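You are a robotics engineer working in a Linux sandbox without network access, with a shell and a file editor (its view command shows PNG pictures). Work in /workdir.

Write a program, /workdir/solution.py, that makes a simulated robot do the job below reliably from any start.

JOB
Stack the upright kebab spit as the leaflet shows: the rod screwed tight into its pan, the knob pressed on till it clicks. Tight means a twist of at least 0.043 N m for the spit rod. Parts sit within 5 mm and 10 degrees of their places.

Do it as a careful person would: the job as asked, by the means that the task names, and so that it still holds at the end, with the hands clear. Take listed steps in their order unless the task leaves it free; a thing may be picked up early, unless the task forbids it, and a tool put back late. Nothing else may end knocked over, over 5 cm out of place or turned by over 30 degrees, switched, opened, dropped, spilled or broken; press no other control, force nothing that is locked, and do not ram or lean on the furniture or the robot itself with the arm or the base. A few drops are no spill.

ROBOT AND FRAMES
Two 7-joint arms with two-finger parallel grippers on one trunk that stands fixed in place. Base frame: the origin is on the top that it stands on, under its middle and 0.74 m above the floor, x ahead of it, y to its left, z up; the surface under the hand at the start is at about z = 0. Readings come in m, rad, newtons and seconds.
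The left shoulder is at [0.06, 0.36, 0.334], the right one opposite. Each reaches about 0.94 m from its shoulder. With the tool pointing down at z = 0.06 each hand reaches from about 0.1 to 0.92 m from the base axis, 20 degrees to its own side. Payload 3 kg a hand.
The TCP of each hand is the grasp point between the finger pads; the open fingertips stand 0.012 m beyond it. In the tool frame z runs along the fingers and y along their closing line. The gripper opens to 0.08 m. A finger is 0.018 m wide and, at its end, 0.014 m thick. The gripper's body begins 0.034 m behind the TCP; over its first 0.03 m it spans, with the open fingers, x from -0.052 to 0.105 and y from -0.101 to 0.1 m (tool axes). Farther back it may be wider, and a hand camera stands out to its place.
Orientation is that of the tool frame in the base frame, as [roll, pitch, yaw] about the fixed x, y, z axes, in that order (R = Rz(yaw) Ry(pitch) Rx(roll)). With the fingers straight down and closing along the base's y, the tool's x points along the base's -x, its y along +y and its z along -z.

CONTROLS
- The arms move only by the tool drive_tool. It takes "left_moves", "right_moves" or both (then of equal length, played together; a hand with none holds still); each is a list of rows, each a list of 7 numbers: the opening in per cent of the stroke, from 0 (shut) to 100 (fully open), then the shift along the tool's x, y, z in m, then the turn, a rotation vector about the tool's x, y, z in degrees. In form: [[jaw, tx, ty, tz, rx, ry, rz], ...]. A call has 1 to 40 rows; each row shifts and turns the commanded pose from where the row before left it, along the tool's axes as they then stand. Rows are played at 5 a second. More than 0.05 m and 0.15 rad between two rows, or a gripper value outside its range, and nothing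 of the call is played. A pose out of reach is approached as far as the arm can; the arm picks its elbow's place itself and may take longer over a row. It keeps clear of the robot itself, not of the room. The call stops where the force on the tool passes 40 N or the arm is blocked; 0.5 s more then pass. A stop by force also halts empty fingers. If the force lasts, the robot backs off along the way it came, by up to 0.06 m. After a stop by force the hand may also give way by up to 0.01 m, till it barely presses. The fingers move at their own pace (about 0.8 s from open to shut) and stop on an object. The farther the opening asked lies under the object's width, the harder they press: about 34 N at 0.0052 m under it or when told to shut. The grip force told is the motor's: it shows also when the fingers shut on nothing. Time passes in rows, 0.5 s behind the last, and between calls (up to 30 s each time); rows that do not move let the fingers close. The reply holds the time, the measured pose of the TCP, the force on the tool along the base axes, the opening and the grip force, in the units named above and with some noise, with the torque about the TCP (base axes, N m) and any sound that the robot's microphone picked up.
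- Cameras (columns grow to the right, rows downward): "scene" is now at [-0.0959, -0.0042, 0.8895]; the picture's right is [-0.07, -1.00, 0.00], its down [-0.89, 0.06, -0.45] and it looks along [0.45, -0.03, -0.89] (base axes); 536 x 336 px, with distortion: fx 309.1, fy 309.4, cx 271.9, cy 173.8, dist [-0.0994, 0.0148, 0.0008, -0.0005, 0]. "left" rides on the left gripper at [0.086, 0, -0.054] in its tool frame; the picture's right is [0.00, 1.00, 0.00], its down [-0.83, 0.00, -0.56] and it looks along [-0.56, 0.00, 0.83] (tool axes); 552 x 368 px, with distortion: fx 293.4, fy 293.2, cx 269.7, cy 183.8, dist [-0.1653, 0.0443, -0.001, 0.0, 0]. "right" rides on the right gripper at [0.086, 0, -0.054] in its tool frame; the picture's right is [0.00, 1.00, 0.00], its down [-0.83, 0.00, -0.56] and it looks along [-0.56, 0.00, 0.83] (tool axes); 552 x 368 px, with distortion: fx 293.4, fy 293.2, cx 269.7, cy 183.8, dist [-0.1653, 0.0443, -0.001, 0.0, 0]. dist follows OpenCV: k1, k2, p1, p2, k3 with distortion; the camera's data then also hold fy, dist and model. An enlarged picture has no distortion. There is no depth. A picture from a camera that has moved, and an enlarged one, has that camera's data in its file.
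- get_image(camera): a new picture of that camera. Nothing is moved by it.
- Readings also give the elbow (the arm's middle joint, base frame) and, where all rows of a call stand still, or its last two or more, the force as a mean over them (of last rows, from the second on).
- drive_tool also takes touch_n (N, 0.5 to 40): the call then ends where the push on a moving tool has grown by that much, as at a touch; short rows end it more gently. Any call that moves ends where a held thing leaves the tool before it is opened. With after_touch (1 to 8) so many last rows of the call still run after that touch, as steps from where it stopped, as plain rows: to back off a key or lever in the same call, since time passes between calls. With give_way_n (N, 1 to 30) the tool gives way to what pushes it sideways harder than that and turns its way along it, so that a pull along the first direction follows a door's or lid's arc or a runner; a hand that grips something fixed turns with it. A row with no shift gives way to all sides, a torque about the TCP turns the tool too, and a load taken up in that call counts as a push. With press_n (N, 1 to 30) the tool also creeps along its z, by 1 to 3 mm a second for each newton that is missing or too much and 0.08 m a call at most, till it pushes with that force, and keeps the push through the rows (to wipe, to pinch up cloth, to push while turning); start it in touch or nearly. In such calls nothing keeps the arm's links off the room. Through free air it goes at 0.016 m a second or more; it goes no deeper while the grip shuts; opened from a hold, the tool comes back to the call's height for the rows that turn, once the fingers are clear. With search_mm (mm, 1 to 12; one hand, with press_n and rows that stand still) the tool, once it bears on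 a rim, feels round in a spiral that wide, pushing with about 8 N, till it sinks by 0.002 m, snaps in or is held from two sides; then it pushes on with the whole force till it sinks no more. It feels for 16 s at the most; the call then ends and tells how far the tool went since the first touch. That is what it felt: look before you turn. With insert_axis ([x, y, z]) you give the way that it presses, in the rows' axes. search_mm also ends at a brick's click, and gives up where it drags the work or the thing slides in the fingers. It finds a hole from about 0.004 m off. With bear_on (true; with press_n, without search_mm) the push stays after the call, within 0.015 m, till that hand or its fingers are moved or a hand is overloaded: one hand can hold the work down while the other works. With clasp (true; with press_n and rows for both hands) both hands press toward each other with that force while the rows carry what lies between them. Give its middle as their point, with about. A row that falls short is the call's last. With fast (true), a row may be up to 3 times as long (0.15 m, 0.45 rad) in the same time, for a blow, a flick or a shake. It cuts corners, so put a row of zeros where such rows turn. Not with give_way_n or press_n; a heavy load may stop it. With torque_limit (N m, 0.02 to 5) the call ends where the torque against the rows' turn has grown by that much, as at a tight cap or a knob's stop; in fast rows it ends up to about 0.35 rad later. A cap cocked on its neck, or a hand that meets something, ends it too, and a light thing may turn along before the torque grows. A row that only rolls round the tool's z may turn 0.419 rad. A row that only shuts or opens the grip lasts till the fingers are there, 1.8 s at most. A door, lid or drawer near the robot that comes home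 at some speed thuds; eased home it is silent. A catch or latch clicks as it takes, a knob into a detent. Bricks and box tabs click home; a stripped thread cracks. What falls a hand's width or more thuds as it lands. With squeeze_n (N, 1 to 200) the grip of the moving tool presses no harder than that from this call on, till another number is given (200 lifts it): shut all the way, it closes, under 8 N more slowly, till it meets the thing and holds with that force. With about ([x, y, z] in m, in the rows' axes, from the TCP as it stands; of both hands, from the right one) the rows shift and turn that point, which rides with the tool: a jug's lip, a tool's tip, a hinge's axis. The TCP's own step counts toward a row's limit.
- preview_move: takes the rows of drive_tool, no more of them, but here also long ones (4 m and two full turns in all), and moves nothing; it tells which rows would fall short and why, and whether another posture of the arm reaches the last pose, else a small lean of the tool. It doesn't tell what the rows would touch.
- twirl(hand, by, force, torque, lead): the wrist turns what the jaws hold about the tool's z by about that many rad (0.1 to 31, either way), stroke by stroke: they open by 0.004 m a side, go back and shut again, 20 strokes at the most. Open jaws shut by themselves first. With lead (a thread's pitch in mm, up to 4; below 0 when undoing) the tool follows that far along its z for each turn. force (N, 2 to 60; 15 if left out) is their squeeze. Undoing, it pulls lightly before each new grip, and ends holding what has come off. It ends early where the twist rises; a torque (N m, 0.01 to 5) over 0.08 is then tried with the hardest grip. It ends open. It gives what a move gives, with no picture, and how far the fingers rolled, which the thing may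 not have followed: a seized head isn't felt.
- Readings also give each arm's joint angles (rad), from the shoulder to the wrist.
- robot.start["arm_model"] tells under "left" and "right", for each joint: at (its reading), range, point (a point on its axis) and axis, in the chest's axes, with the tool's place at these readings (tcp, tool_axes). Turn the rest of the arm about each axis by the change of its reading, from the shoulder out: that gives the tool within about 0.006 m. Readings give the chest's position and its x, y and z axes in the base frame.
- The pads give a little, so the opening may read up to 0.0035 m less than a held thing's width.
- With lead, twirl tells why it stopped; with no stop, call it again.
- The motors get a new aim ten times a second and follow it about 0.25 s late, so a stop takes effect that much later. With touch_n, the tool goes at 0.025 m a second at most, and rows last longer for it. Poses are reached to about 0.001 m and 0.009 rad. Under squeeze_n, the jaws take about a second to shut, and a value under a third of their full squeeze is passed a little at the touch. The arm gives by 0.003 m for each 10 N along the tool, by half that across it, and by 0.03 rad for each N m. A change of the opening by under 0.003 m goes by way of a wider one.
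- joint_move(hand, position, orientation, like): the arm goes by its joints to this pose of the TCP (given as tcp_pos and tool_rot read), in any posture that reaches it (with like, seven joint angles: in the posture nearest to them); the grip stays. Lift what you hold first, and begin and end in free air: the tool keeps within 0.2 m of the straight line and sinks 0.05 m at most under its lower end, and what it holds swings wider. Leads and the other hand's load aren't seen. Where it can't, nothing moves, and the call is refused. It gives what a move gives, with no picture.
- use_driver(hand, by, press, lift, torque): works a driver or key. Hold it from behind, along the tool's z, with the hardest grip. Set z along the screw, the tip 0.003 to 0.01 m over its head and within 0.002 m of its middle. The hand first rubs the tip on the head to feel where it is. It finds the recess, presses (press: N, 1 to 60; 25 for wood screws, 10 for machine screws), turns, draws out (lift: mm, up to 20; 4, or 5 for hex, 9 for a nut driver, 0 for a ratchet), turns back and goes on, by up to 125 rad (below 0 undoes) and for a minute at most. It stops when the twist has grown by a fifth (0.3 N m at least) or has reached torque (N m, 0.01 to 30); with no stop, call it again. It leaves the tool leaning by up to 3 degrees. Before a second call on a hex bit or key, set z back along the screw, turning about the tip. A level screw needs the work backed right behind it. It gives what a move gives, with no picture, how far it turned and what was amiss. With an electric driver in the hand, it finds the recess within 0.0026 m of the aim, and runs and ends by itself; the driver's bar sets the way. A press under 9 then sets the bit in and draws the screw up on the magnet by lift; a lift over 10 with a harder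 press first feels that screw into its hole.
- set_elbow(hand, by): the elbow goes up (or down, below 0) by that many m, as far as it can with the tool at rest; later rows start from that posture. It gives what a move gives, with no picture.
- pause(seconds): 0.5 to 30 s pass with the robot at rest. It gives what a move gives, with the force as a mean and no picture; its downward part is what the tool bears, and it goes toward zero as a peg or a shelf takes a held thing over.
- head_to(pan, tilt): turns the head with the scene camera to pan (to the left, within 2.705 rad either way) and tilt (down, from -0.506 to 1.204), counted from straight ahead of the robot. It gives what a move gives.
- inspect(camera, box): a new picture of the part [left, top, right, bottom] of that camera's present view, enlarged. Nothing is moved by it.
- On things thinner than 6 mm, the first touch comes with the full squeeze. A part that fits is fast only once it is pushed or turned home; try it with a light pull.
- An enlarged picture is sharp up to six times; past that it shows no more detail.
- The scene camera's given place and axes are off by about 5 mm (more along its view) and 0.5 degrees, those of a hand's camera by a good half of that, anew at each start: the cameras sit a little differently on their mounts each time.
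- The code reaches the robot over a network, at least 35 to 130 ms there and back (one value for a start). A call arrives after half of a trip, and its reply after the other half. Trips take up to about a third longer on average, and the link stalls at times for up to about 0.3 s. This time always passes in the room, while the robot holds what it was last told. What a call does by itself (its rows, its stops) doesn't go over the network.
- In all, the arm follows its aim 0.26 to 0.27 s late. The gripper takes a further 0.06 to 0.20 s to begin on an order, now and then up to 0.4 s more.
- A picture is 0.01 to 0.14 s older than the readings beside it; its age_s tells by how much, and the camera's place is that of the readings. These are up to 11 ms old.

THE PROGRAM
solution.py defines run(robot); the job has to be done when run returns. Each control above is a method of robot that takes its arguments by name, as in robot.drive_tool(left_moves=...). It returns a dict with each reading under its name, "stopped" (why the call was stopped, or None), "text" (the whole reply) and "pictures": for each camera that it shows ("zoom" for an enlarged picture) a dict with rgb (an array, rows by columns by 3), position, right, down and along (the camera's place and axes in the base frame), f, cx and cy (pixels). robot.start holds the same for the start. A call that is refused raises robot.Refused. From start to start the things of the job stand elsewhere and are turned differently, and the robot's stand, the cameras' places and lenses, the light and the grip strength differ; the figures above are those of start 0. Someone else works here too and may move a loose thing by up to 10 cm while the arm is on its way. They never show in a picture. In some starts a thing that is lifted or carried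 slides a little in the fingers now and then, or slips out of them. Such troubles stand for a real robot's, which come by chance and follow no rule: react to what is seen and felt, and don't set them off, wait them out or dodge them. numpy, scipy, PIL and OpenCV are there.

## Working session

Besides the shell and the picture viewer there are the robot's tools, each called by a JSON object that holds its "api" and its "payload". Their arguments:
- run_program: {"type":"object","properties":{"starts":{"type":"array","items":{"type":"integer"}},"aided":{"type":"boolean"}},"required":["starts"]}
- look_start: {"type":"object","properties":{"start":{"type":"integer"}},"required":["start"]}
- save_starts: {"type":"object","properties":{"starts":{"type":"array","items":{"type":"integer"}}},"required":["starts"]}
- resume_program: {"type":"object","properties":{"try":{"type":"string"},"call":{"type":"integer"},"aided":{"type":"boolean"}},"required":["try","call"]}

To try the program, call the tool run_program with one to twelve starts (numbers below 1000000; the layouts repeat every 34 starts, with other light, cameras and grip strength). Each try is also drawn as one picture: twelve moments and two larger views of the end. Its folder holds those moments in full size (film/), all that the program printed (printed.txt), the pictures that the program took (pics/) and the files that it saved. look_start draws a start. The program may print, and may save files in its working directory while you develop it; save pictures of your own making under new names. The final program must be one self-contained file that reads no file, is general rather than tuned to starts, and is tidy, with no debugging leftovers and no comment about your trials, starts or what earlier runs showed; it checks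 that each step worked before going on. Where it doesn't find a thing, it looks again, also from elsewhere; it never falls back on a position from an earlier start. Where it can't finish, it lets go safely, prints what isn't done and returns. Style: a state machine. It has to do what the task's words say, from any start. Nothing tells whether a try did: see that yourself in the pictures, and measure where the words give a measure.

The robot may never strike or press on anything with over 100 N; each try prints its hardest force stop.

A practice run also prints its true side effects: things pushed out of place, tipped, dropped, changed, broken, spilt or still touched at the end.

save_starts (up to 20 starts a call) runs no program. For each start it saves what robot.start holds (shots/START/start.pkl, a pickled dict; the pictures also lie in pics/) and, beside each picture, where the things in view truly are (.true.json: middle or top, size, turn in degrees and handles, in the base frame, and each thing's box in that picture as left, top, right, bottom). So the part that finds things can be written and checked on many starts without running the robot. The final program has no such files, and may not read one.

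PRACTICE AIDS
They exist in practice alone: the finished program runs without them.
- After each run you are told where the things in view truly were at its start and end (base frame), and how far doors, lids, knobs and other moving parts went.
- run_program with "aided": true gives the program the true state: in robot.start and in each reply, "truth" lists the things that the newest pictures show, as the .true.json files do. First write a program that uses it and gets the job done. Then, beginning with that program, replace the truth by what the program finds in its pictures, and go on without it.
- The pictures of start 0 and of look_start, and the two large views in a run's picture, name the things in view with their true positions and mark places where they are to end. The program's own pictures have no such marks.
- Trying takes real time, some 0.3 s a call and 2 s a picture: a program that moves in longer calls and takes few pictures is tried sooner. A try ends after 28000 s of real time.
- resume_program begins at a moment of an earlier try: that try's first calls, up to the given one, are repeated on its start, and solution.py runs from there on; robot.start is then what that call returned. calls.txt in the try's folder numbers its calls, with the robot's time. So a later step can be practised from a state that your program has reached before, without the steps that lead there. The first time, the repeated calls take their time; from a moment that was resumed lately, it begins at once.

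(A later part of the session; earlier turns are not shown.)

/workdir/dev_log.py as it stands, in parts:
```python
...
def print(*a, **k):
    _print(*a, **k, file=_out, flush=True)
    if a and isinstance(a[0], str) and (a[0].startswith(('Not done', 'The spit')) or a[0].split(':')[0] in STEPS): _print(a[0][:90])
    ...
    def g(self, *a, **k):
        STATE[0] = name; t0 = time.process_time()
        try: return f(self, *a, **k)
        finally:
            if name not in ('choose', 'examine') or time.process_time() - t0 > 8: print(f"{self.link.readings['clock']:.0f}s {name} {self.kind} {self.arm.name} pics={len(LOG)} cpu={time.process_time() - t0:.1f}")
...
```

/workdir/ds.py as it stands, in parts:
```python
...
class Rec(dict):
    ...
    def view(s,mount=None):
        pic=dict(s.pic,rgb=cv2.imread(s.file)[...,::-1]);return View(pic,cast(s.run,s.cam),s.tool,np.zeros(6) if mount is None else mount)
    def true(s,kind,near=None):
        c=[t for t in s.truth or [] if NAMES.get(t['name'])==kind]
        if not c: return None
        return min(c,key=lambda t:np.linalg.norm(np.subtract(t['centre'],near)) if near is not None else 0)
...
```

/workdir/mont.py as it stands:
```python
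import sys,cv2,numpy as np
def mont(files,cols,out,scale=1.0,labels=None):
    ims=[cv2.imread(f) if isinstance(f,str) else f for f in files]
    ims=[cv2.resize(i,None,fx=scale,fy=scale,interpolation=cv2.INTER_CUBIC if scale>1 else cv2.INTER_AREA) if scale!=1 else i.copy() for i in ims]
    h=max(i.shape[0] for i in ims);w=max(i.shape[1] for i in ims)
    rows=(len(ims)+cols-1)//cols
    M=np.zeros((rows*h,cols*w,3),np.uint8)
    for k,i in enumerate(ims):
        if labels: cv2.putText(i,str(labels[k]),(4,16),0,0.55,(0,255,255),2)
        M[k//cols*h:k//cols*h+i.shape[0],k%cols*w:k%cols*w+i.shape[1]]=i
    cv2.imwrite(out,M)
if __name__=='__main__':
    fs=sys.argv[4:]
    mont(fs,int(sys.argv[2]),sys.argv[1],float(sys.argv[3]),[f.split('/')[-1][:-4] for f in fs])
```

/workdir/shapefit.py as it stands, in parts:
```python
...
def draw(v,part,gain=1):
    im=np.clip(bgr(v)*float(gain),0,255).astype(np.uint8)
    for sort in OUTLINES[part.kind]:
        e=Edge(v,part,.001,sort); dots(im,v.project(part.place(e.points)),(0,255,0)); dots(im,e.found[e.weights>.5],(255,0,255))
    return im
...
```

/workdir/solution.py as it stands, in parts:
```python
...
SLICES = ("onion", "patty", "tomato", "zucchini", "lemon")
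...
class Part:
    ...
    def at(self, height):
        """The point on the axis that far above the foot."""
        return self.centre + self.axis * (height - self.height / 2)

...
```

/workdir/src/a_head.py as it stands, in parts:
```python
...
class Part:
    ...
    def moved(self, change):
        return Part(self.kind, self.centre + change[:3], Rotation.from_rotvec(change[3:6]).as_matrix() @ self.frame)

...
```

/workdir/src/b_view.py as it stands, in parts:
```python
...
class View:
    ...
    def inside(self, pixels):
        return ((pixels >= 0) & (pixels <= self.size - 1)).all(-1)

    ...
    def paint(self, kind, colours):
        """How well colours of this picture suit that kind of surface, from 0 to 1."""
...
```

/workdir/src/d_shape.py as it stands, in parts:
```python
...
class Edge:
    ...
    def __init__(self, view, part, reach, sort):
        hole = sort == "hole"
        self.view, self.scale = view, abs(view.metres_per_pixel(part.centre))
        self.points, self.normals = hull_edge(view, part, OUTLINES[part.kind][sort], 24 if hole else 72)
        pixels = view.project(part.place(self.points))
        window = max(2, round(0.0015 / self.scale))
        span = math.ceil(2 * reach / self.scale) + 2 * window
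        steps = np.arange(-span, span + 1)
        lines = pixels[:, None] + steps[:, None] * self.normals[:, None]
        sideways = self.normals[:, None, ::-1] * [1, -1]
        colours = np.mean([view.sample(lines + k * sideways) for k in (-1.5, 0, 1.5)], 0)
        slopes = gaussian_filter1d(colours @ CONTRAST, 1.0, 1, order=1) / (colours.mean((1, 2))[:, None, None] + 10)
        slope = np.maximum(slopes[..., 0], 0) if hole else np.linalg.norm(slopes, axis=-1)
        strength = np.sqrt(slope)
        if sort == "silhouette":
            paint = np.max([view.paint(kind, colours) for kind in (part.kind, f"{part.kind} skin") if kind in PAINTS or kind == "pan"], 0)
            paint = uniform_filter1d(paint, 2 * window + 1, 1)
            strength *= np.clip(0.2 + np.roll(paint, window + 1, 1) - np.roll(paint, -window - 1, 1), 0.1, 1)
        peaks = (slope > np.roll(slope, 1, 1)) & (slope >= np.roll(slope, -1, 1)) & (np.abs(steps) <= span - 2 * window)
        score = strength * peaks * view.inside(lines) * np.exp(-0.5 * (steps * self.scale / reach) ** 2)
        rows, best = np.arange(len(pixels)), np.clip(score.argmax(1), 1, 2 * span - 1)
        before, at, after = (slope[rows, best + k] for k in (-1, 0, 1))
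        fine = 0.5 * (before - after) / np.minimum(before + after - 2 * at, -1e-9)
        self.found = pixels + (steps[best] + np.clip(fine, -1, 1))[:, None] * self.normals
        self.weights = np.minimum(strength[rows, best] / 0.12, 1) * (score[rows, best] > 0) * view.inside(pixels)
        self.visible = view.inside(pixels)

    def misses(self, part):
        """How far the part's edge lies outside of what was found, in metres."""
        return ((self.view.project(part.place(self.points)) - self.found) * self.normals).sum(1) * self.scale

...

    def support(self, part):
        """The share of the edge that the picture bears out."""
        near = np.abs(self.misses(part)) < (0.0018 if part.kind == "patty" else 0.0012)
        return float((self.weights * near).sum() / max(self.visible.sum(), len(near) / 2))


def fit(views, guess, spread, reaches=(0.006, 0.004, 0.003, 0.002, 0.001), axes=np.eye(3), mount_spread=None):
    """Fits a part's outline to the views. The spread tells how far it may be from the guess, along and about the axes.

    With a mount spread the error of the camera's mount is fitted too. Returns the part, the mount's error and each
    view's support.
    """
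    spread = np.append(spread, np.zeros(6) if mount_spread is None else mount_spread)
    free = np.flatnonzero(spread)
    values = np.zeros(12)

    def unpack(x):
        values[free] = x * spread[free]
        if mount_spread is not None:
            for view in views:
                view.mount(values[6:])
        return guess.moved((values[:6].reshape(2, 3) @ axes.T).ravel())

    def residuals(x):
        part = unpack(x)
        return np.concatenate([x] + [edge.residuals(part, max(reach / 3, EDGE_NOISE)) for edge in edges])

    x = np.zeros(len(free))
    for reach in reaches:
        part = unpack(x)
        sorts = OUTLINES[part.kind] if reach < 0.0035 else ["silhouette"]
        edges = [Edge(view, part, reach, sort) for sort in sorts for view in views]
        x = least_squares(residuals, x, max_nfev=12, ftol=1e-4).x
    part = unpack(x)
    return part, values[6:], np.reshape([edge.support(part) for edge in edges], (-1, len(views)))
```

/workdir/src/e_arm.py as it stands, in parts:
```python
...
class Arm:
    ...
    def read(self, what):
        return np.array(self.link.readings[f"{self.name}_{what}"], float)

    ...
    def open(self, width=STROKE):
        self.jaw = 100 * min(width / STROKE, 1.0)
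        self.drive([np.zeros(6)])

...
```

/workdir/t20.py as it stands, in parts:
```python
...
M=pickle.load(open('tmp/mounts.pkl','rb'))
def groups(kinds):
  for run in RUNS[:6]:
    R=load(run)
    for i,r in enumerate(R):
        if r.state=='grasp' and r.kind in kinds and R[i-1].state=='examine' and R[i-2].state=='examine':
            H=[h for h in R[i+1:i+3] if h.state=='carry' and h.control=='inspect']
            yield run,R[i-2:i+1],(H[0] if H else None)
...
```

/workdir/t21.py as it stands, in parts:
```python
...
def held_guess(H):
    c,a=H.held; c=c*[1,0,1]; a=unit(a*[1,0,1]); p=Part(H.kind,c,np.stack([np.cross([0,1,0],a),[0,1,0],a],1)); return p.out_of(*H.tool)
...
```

View /workdir/tmp/a.png

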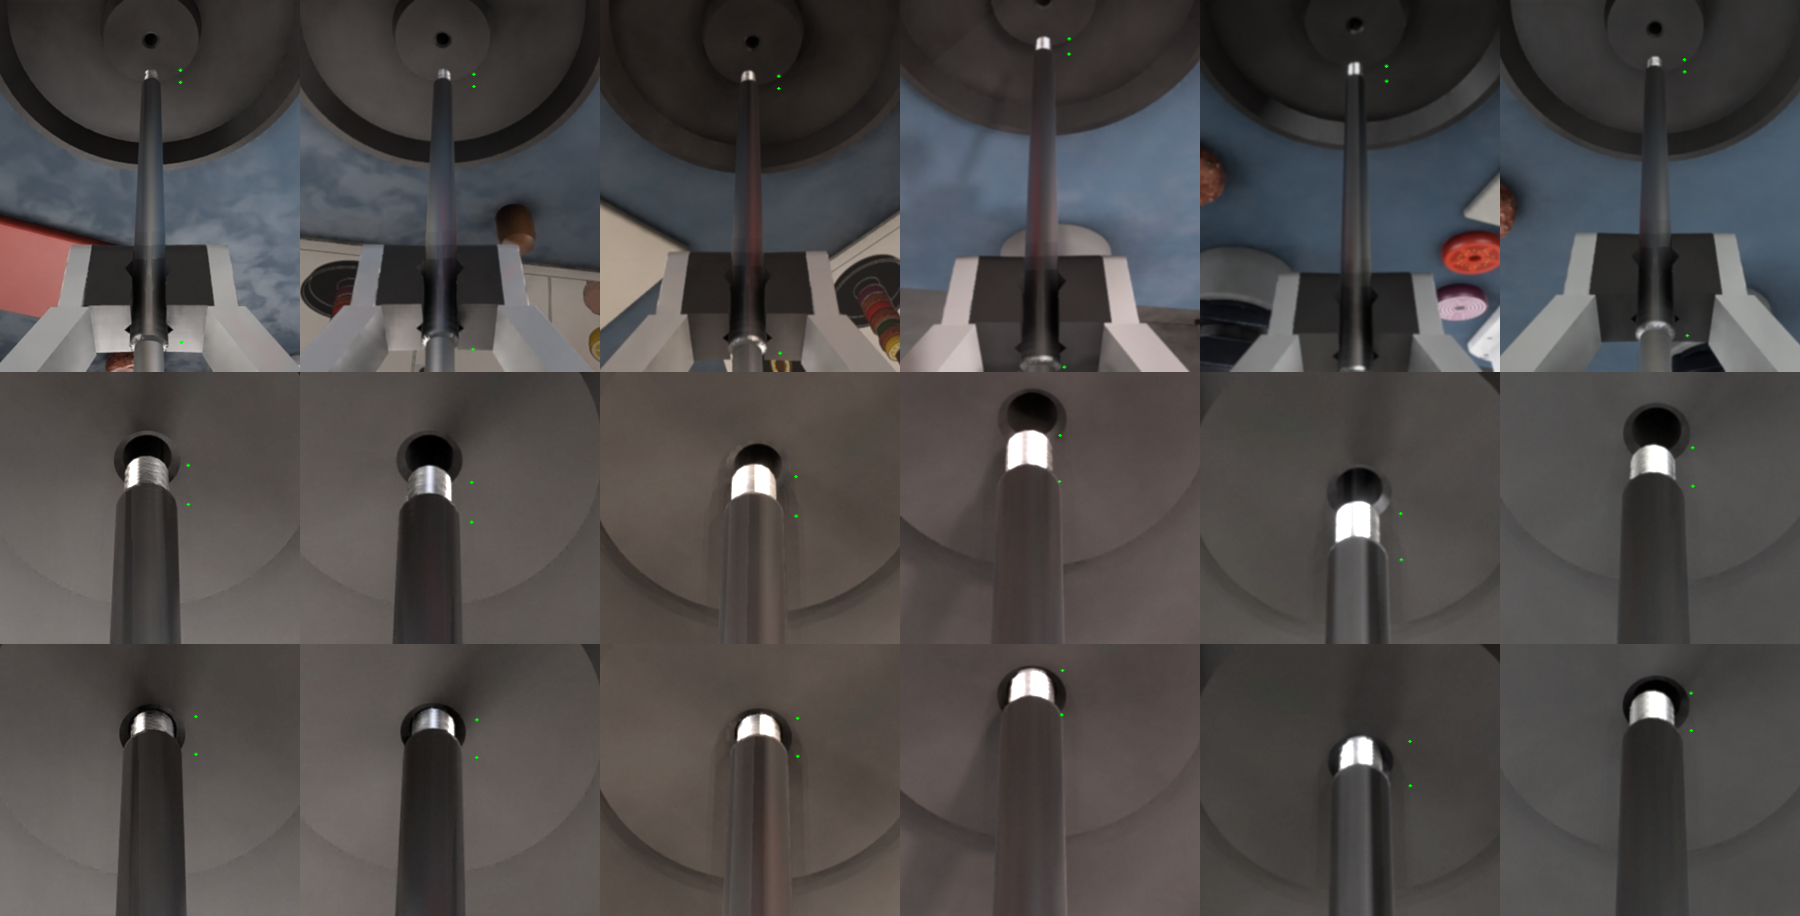

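```bash
cd /workdir && python3 - <<'E'
s=open('src/d_shape.py').read()
s=s.replace('''        self.weights = np.minimum(strength[rows, best] / 0.12, 1) * (score[rows, best] > 0) * view.inside(pixels)
        self.visible = view.inside(pixels)
''','''        self.visible = view.inside(pixels)
        self.strength = strength[rows, best] * (score[rows, best] > 0) * self.visible
        self.weights = np.minimum(self.strength / 0.12, 1)
''')
a=s.index('    def support');b=s.index('def fit(')
s=s[:a]+'''    def support(self, part):
        """How well the picture bears the edge out, from 0 to 1."""
        near = np.exp(-0.5 * (self.misses(part) / (0.0009 if part.kind == "patty" else 0.0006)) ** 2)
        return float((np.tanh(self.strength / 0.2) * near).sum() / max(self.visible.sum(), len(near) / 2))


'''+s[b:]
open('src/d_shape.py','w').write(s)
E
cat > t24.py <<'E'
import sys; sys.argv=sys.argv[:1]; exec(open('t21.py').read())
rng=np.random.default_rng(0); SP=[.004,.002,.004,.15,.2,0]
for kind in SLICES+('knob',):
    good=[];bad=[];n=0;ok=0;worst=[]
    for run,G,H in groups([kind]):
        if not(H and H.held): continue
        v=H.view(M[run,H.cam]); g=held_guess(H); ax=H.tool[1]; res=[]
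        for i in range(9):
            d=rng.uniform(-1,1,6)*[.007,.001,.007,.1,.25,0]*(i>0); gg=g.moved((d.reshape(2,3)@ax.T).ravel())
            p,_,sup=fit([v],gg,SP,axes=ax,**({} if i else dict(reaches=(.003,.002,.001,.001)))); res.append((sup.mean(),p))
        best=max(res,key=lambda r:r[0]); tr=H.true(kind,g.centre)
        e=[np.linalg.norm((p.at(0)-best[1].at(0))[:2]) for s,p in res]
        good+=[s for (s,p),x in zip(res,e) if x<.0007]; bad+=[(s,best[0]-s,x) for (s,p),x in zip(res,e) if x>=.0007]; worst.append(np.abs(best[1].centre-tr['centre']).max())
    print(kind,'good',len(good),np.percentile(good,[0,50]).round(2),'bad',np.round(np.array(bad)*[1,1,1000],2).tolist()[:14],'vs truth',round(max(worst)*1000,1))
E
time python3 t24.py
```

```text
onion good 50 [0.83 0.9 ] bad [[0.56, 0.32, 1.05], [0.47, 0.41, 3.17], [0.84, 0.03, 0.92], [0.84, 0.03, 1.05]] vs truth 2.5
patty good 149 [0.73 0.85] bad [[0.84, 0.02, 1.15], [0.86, 0.01, 0.84], [0.86, 0.01, 0.76], [0.43, 0.37, 3.02], [0.58, 0.22, 1.6], [0.81, 0.02, 0.85], [0.71, 0.13, 3.12], [0.66, 0.1, 4.55], [0.89, 0.0, 0.88], [0.89, 0.01, 0.72], [0.76, 0.02, 1.25], [0.76, 0.02, 0.78], [0.73, 0.04, 1.49]] vs truth 1.7
tomato good 51 [0.84 0.91] bad [[0.48, 0.36, 5.25], [0.47, 0.37, 5.04], [0.4, 0.45, 3.72]] vs truth 1.1
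zucchini good 52 [0.85 0.91] bad [[0.42, 0.52, 6.72], [0.4, 0.53, 3.69]] vs truth 1.4
lemon good 51 [0.81 0.89] bad [[0.37, 0.45, 2.93], [0.81, 0.0, 0.75], [0.33, 0.56, 2.47]] vs truth 1.5
knob good 33 [0.53 0.71] bad [[0.72, 0.09, 0.96], [0.58, 0.13, 2.29], [0.51, 0.21, 5.11], [0.56, 0.15, 1.76], [0.63, 0.08, 5.85], [0.5, 0.22, 10.5], [0.58, 0.05, 2.64], [0.56, 0.07, 4.33], [0.58, 0.05, 4.33], [0.55, 0.08, 3.12], [0.58, 0.05, 3.84], [0.61, 0.12, 1.18], [0.62, 0.11, 0.93], [0.61, 0.12, 2.18]] vs truth 6.5
real	0m38.919s
user	0m38.923s
sys	0m0.172s
```

```bash
cd /workdir && cat > t25.py <<'E'
import sys; sys.argv=sys.argv[:1]; exec(open('t21.py').read())
SP=[.004,.002,.004,.15,.2,0]; ims=[]
for run,G,H in groups(['knob']):
    if not(H and H.held): continue
    v=H.view(M[run,H.cam]); g=held_guess(H); ax=H.tool[1]; res=[]
    for i,d in enumerate([[0]*6,[0]*6,[0,0,.005,0,0,0],[0,0,-.005,0,0,0],[.005,0,0,0,0,0],[-.005,0,0,0,0,0],[0,0,0,0,.2,0],[0,0,0,0,-.2,0]]):
        gg=g.moved((np.reshape(d,(2,3))@ax.T).ravel())
        p,_,sup=fit([v],gg,SP,axes=ax,**({} if i else dict(reaches=(.003,.002,.001,.001)))); res.append((sup.mean(),p))
    best=max(res,key=lambda r:r[0]); print(run,[(round(float(s),2),round(float(np.linalg.norm(p.centre-g.centre))*1000,1)) for s,p in res])
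    im=draw(v,best[1])[60:,126:426]; pa=(v.paint('knob',v.image)*255).astype(np.uint8)[60:,126:426]
    ims.append(np.vstack([im,cv2.cvtColor(pa,cv2.COLOR_GRAY2BGR)]))
cv2.imwrite('tmp/a.png',np.hstack(ims))
E
python3 t25.py
```

```text
020_start0 [(0.81, 0.7), (0.8, 0.7), (0.81, 0.7), (0.8, 0.7), (0.8, 0.7), (0.8, 0.7), (0.8, 0.7), (0.71, 2.7)]
020_start1 [(0.71, 1.4), (0.72, 1.4), (0.7, 1.2), (0.7, 1.5), (0.71, 1.6), (0.7, 1.3), (0.71, 1.4), (0.61, 3.2)]
020_start2 [(0.58, 3.0), (0.63, 7.7), (0.58, 10.0), (0.61, 1.7), (0.54, 5.4), (0.63, 8.2), (0.62, 7.9), (0.56, 4.1)]
020_start3 [(0.73, 1.9), (0.72, 1.9), (0.72, 1.8), (0.73, 2.0), (0.73, 2.0), (0.72, 1.8), (0.72, 1.9), (0.62, 1.9)]
020_start5 [(0.74, 0.8), (0.74, 0.8), (0.74, 0.9), (0.74, 0.8), (0.74, 0.7), (0.74, 1.0), (0.73, 0.8), (0.58, 3.7)]
020_start7 [(0.7, 1.3), (0.71, 1.3), (0.66, 1.2), (0.7, 1.6), (0.7, 1.6), (0.7, 1.2), (0.61, 1.4), (0.59, 2.0)]
```

View /workdir/tmp/a.png

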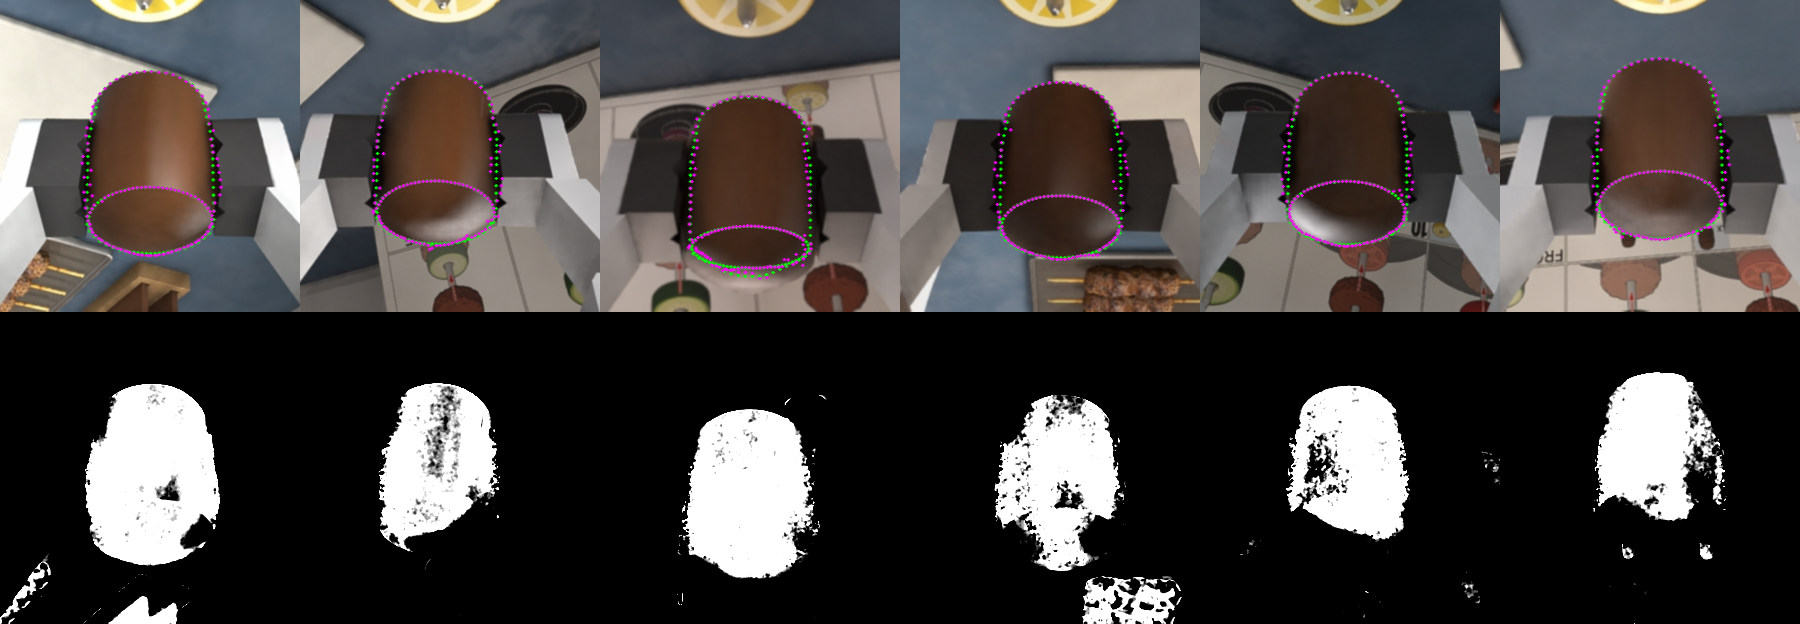

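```bash
cd /workdir
grep -h "heard\|twirl" runs/020_start0/log.txt | cut -c1-330 | tail -8; python3 mont.py tmp/a.png 2 1.6 runs/021_start43/pics/000_scene.png $(ls runs/021_start43/pics/*scene.png | sed -n 2p)
```

```text
    [screw_rod] twirl t=138.2 p=[ 0.2642 -0.0468  0.1248] F=[-0.5 -0.1  0.2] w=0.0146  ['fingers rolled: 12.008', 'strokes: 6']
    [screw_rod] twirl t=180.7 p=[ 0.2637 -0.0464  0.121 ] F=[-0.9  0.1  0.2] w=0.0144  ['fingers rolled: 12.008', 'strokes: 5']
    [screw_rod] twirl t=229.7 p=[ 0.2641 -0.0465  0.1183] F=[0.7 0.4 0.4] w=0.0144  ['fingers rolled: 12.008', 'strokes: 5']
    [screw_rod] twirl t=254.8 p=[ 0.2638 -0.0464  0.1174] F=[-0.2 -0.3  0.8] w=0.0142 the twist at the wrist rose to the torque asked for ['fingers rolled: 1.553', 'strokes: 3']
    [press_knob] drive_tool t=516.0 p=[ 0.2642 -0.0467  0.1495] F=[0.1 0.7 0.2] w=0.0262 stopped in row 11 (left hand): the force on the tool changed by as much as was asked; the commanded pose now l ['heard: snap']
```

View /workdir/tmp/a.png

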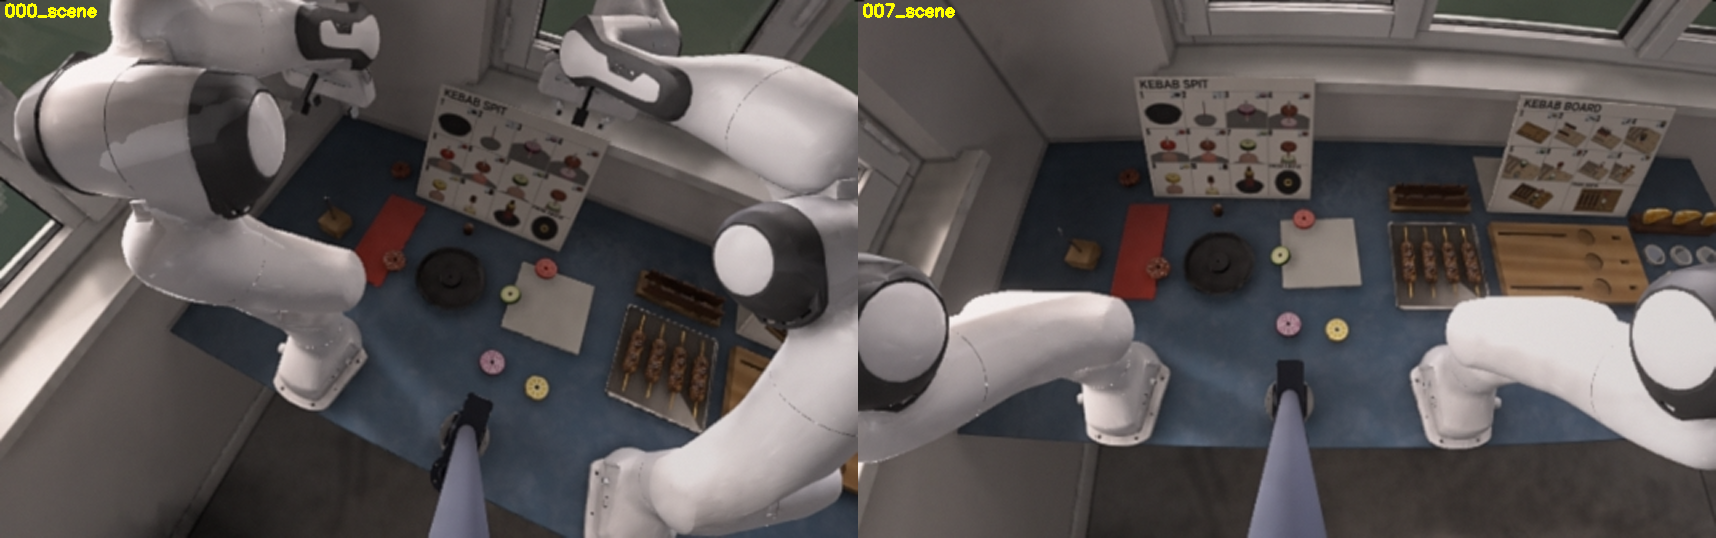

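```bash
cd /workdir && ls && cat build.sh && wc -l src/*
```

```text
__pycache__
build.sh
dev_log.py
dev_stub.py
dev_survey.py
ds.py
ex1.py
ex10.py
ex2.py
ex3.py
ex4.py
ex5.py
ex6.py
ex7.py
ex8.py
ex9.py
exlib.py
layouts.pkl
mont.py
pics
runs
shapefit.py
shots
solution.py
src
start0
t1.py
t10.py
t11.py
t12.py
t13.py
t14.py
t15.py
t16.py
t17.py
t18.py
t19.py
t2.py
t20.py
t21.py
t22.py
t23.py
t24.py
t25.py
t3.py
t4.py
t5.py
t6.py
t7.py
t8.py
tmp
#!/bin/bash
# usage: build.sh [extra files...]
cd /workdir && cat src/[a-f]_*.py "$@" > solution.py && python3 -m py_compile solution.py && wc -l solution.py
  120 src/a_head.py
   79 src/b_view.py
  251 src/c_plan.py
   86 src/d_see.py
  108 src/d_shape.py
   99 src/e_arm.py
  310 src/f_job.py
 1053 total
```

```bash
cd /workdir && cat src/a_head.py src/b_view.py
```

```text
"""Stack the kebab spit: screw the rod into its pan, thread the slices on it, click the knob on."""
import itertools
import math
from dataclasses import dataclass

import cv2
import numpy as np
from scipy.ndimage import gaussian_filter1d, uniform_filter1d
from scipy.optimize import least_squares
from scipy.spatial.transform import Rotation

UP = np.array([0.0, 0.0, 1.0])

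# The leaflet's steps after the pan, and each thing's radius and height.
STEPS = ("rod", "onion", "patty", "tomato", "patty", "zucchini", "patty", "lemon", "knob")
SHAPES = {"onion": (0.028, 0.014), "patty": (0.028, 0.018), "tomato": (0.027, 0.012), "zucchini": (0.024, 0.013),
          "lemon": (0.025, 0.012), "knob": (0.013, 0.03), "rod": (0.004, 0.138), "pan": (0.088, 0.02),
          "holder": (0.036, 0.04)}
SLICES = ("onion", "patty", "tomato", "zucchini", "lemon")
BOARD_TOP = 0.008
HUB_TOP = 0.02
ROD_FOOT_IN_HOLDER, ROD_FOOT_LOOSE, ROD_FOOT_TIGHT = 0.006, 0.015, 0.009
SPIT_TOP = ROD_FOOT_TIGHT + SHAPES["rod"][1]
KNOB_FOOT_HOME = 0.13


class Retry(Exception):
    """A step did not work; the state machine decides how to go on."""


# ---------------------------------------------------------------- geometry

def turn(axis, angle):
    """Rotation matrices about x, y or z for an array of angles."""
    angle = np.asarray(angle, float)
    i = "xyz".index(axis)
    j, k = (i + 1) % 3, (i + 2) % 3
    m = np.zeros(angle.shape + (3, 3))
    m[..., i, i] = 1
    m[..., j, j] = m[..., k, k] = np.cos(angle)
    m[..., k, j] = np.sin(angle)
    m[..., j, k] = -np.sin(angle)
    return m


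def apply(m, v):
    return np.einsum("...ij,...j->...i", m, v)


def transposed(m):
    return np.swapaxes(m, -1, -2)


def unit(v):
    return v / (np.linalg.norm(v, axis=-1, keepdims=True) + 1e-12)


def angle_between(a, b):
    return math.acos(float(np.clip(unit(a) @ unit(b), -1, 1)))


def swing(a, b):
    """The smallest rotation that takes direction a to direction b."""
    return Rotation.from_rotvec(unit(np.cross(a, b)) * angle_between(a, b)).as_matrix()


def pointing_down(yaw, lean=0.0):
    """Tool rotation with the hand camera looking towards yaw and the fingers leaning that way too."""
    return turn("z", yaw) @ np.diag([-1.0, 1.0, -1.0]) @ turn("y", -np.asarray(lean))


@dataclass
class Part:
    """A thing: its middle and its axes, of which z runs from its foot to its top."""
    kind: str
    centre: np.ndarray
    frame: np.ndarray

    @classmethod
    def standing(cls, kind, place, foot=0.0, yaw=0.0):
        return cls(kind, np.array([place[0], place[1], foot + SHAPES[kind][1] / 2]), turn("z", yaw))

    @property
    def axis(self):
        return self.frame[:, 2]

    @property
    def radius(self):
        return SHAPES[self.kind][0]

    @property
    def height(self):
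        return SHAPES[self.kind][1]

    def at(self, height):
        """The point on the axis that far above the foot."""
        return self.centre + self.axis * (height - self.height / 2)

    def place(self, points):
        """Where points lie that are given in the thing's own axes, from the middle of its foot."""
        return self.at(0) + points @ self.frame.T

    def moved(self, change):
        return Part(self.kind, self.centre + change[:3], Rotation.from_rotvec(change[3:6]).as_matrix() @ self.frame)

    def into(self, position, rotation):
        return Part(self.kind, rotation.T @ (self.centre - position), rotation.T @ self.frame)

    def out_of(self, position, rotation):
        return Part(self.kind, position + rotation @ self.centre, rotation @ self.frame)

    def post(self):
        """An upright cylinder (x, y, radius, top) round the thing."""
        level = math.hypot(*self.axis[:2])
        return (*self.centre[:2], self.radius + level * self.height / 2,
                self.centre[2] + abs(self.axis[2]) * self.height / 2 + level * self.radius)

    def balls(self):
        count = math.ceil(self.height / max(self.radius, 0.012))
        return [(*self.at(self.height * (i + 0.5) / count), self.radius + 0.003) for i in range(count)]


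# ---------------------------------------------------------------- pictures

# The range of hue (degrees) and of saturation that each kind of surface shows, in log colour ratios.
PAINTS = {"onion": (-100, -10, 0.05, 2), "onion skin": (-60, -12, 0.28, 2),
          "tomato": (6, 40, 0.42, 3), "tomato skin": (2, 45, 0.76, 3),
          "zucchini": (78, 175, 0.07, 3), "zucchini skin": (108, 175, 0.25, 3),
          "lemon": (68, 97, 0.1, 3), "lemon skin": (68, 95, 0.6, 3),
          "patty": (9, 30, 0.22, 0.72), "knob": (28, 47, 0.2, 0.7), "holder": (46, 64, 0.16, 0.6),
          "table": (-165, -115, 0.1, 0.6)}


def within(value, low, high, softness):
    return np.clip(np.minimum(value - low, high - value) / softness + 0.5, 0, 1)


def chroma(colours):
    logs = np.log(colours + 5)
    return logs[..., :2] - logs[..., 1:]


def colour_cast(picture):
    """The chroma of a picture's white and light grey surfaces."""
    colours = picture["rgb"].reshape(-1, 3).astype(np.float32)
    tints = chroma(colours)
    white = ((np.linalg.norm(tints, axis=1) < 0.2) & (tints[:, 0] > -0.08)
             & (colours.min(1) > np.median(colours)) & (colours.max(1) < 250))
    return np.median(tints[white], 0) if white.any() else np.zeros(2)


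class View:
    """A picture and the camera that took it; for a hand camera also the tool's pose and the mount's error."""

    def __init__(self, picture, cast=(0, 0), tool=None, mount_error=np.zeros(6)):
        self.picture, self.cast, self.tool = picture, cast, tool
        self.image = cv2.GaussianBlur(picture["rgb"].astype(np.float32), (0, 0), 0.7)
        self.size = np.array(self.image.shape[1::-1])
        self.focus = np.array([picture["f"], picture.get("fy", picture["f"])])
        self.centre = np.array([picture["cx"], picture["cy"]])
        self.dist = picture.get("dist")
        self.mount(mount_error)

    def mount(self, error):
        """Places the camera, with its mount shifted and turned by the error in the tool's axes."""
        frame = np.eye(3) if self.tool is None else self.tool[1]
        self.position = self.picture["position"] + frame @ error[:3]
        self.axes = Rotation.from_rotvec(frame @ error[3:]).apply([self.picture[k] for k in ("right", "down", "along")])

    def project(self, points):
        local = (points - self.position) @ self.axes.T
        flat = local[..., :2] / np.maximum(local[..., 2:], 1e-3)
        if self.dist is not None:
            k1, k2, p1, p2, k3 = self.dist
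            x, y = np.moveaxis(flat, -1, 0)
            r = np.minimum(x * x + y * y, 2.0)
            gain = 1 + r * (k1 + r * (k2 + r * k3))
            flat = np.stack([x * gain + 2 * p1 * x * y + p2 * (r + 2 * x * x),
                             y * gain + 2 * p2 * x * y + p1 * (r + 2 * y * y)], -1)
        return flat * self.focus + self.centre

    def inside(self, pixels):
        return ((pixels >= 0) & (pixels <= self.size - 1)).all(-1)

    def metres_per_pixel(self, point):
        return float((point - self.position) @ self.axes[2]) / self.focus[0]

    def sample(self, pixels):
        """The colours at a two-dimensional array of pixels."""
        return cv2.remap(self.image, pixels.astype(np.float32), None, cv2.INTER_LINEAR, borderMode=cv2.BORDER_REPLICATE)

    def paint(self, kind, colours):
        """How well colours of this picture suit that kind of surface, from 0 to 1."""
        red, green = np.moveaxis(chroma(colours) - self.cast, -1, 0)
        saturation = np.hypot(red, green)
        if kind in ("pan", "paper"):
            return within(saturation, -1, 0.1, 0.04) * (within(colours.max(-1), -99, 95, 20) if kind == "pan" else 1)
        hue_low, hue_high, low, high = PAINTS[kind]
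        return within(np.degrees(np.arctan2(green, red)), hue_low, hue_high, 4) * within(saturation, low, high, 0.05)
```

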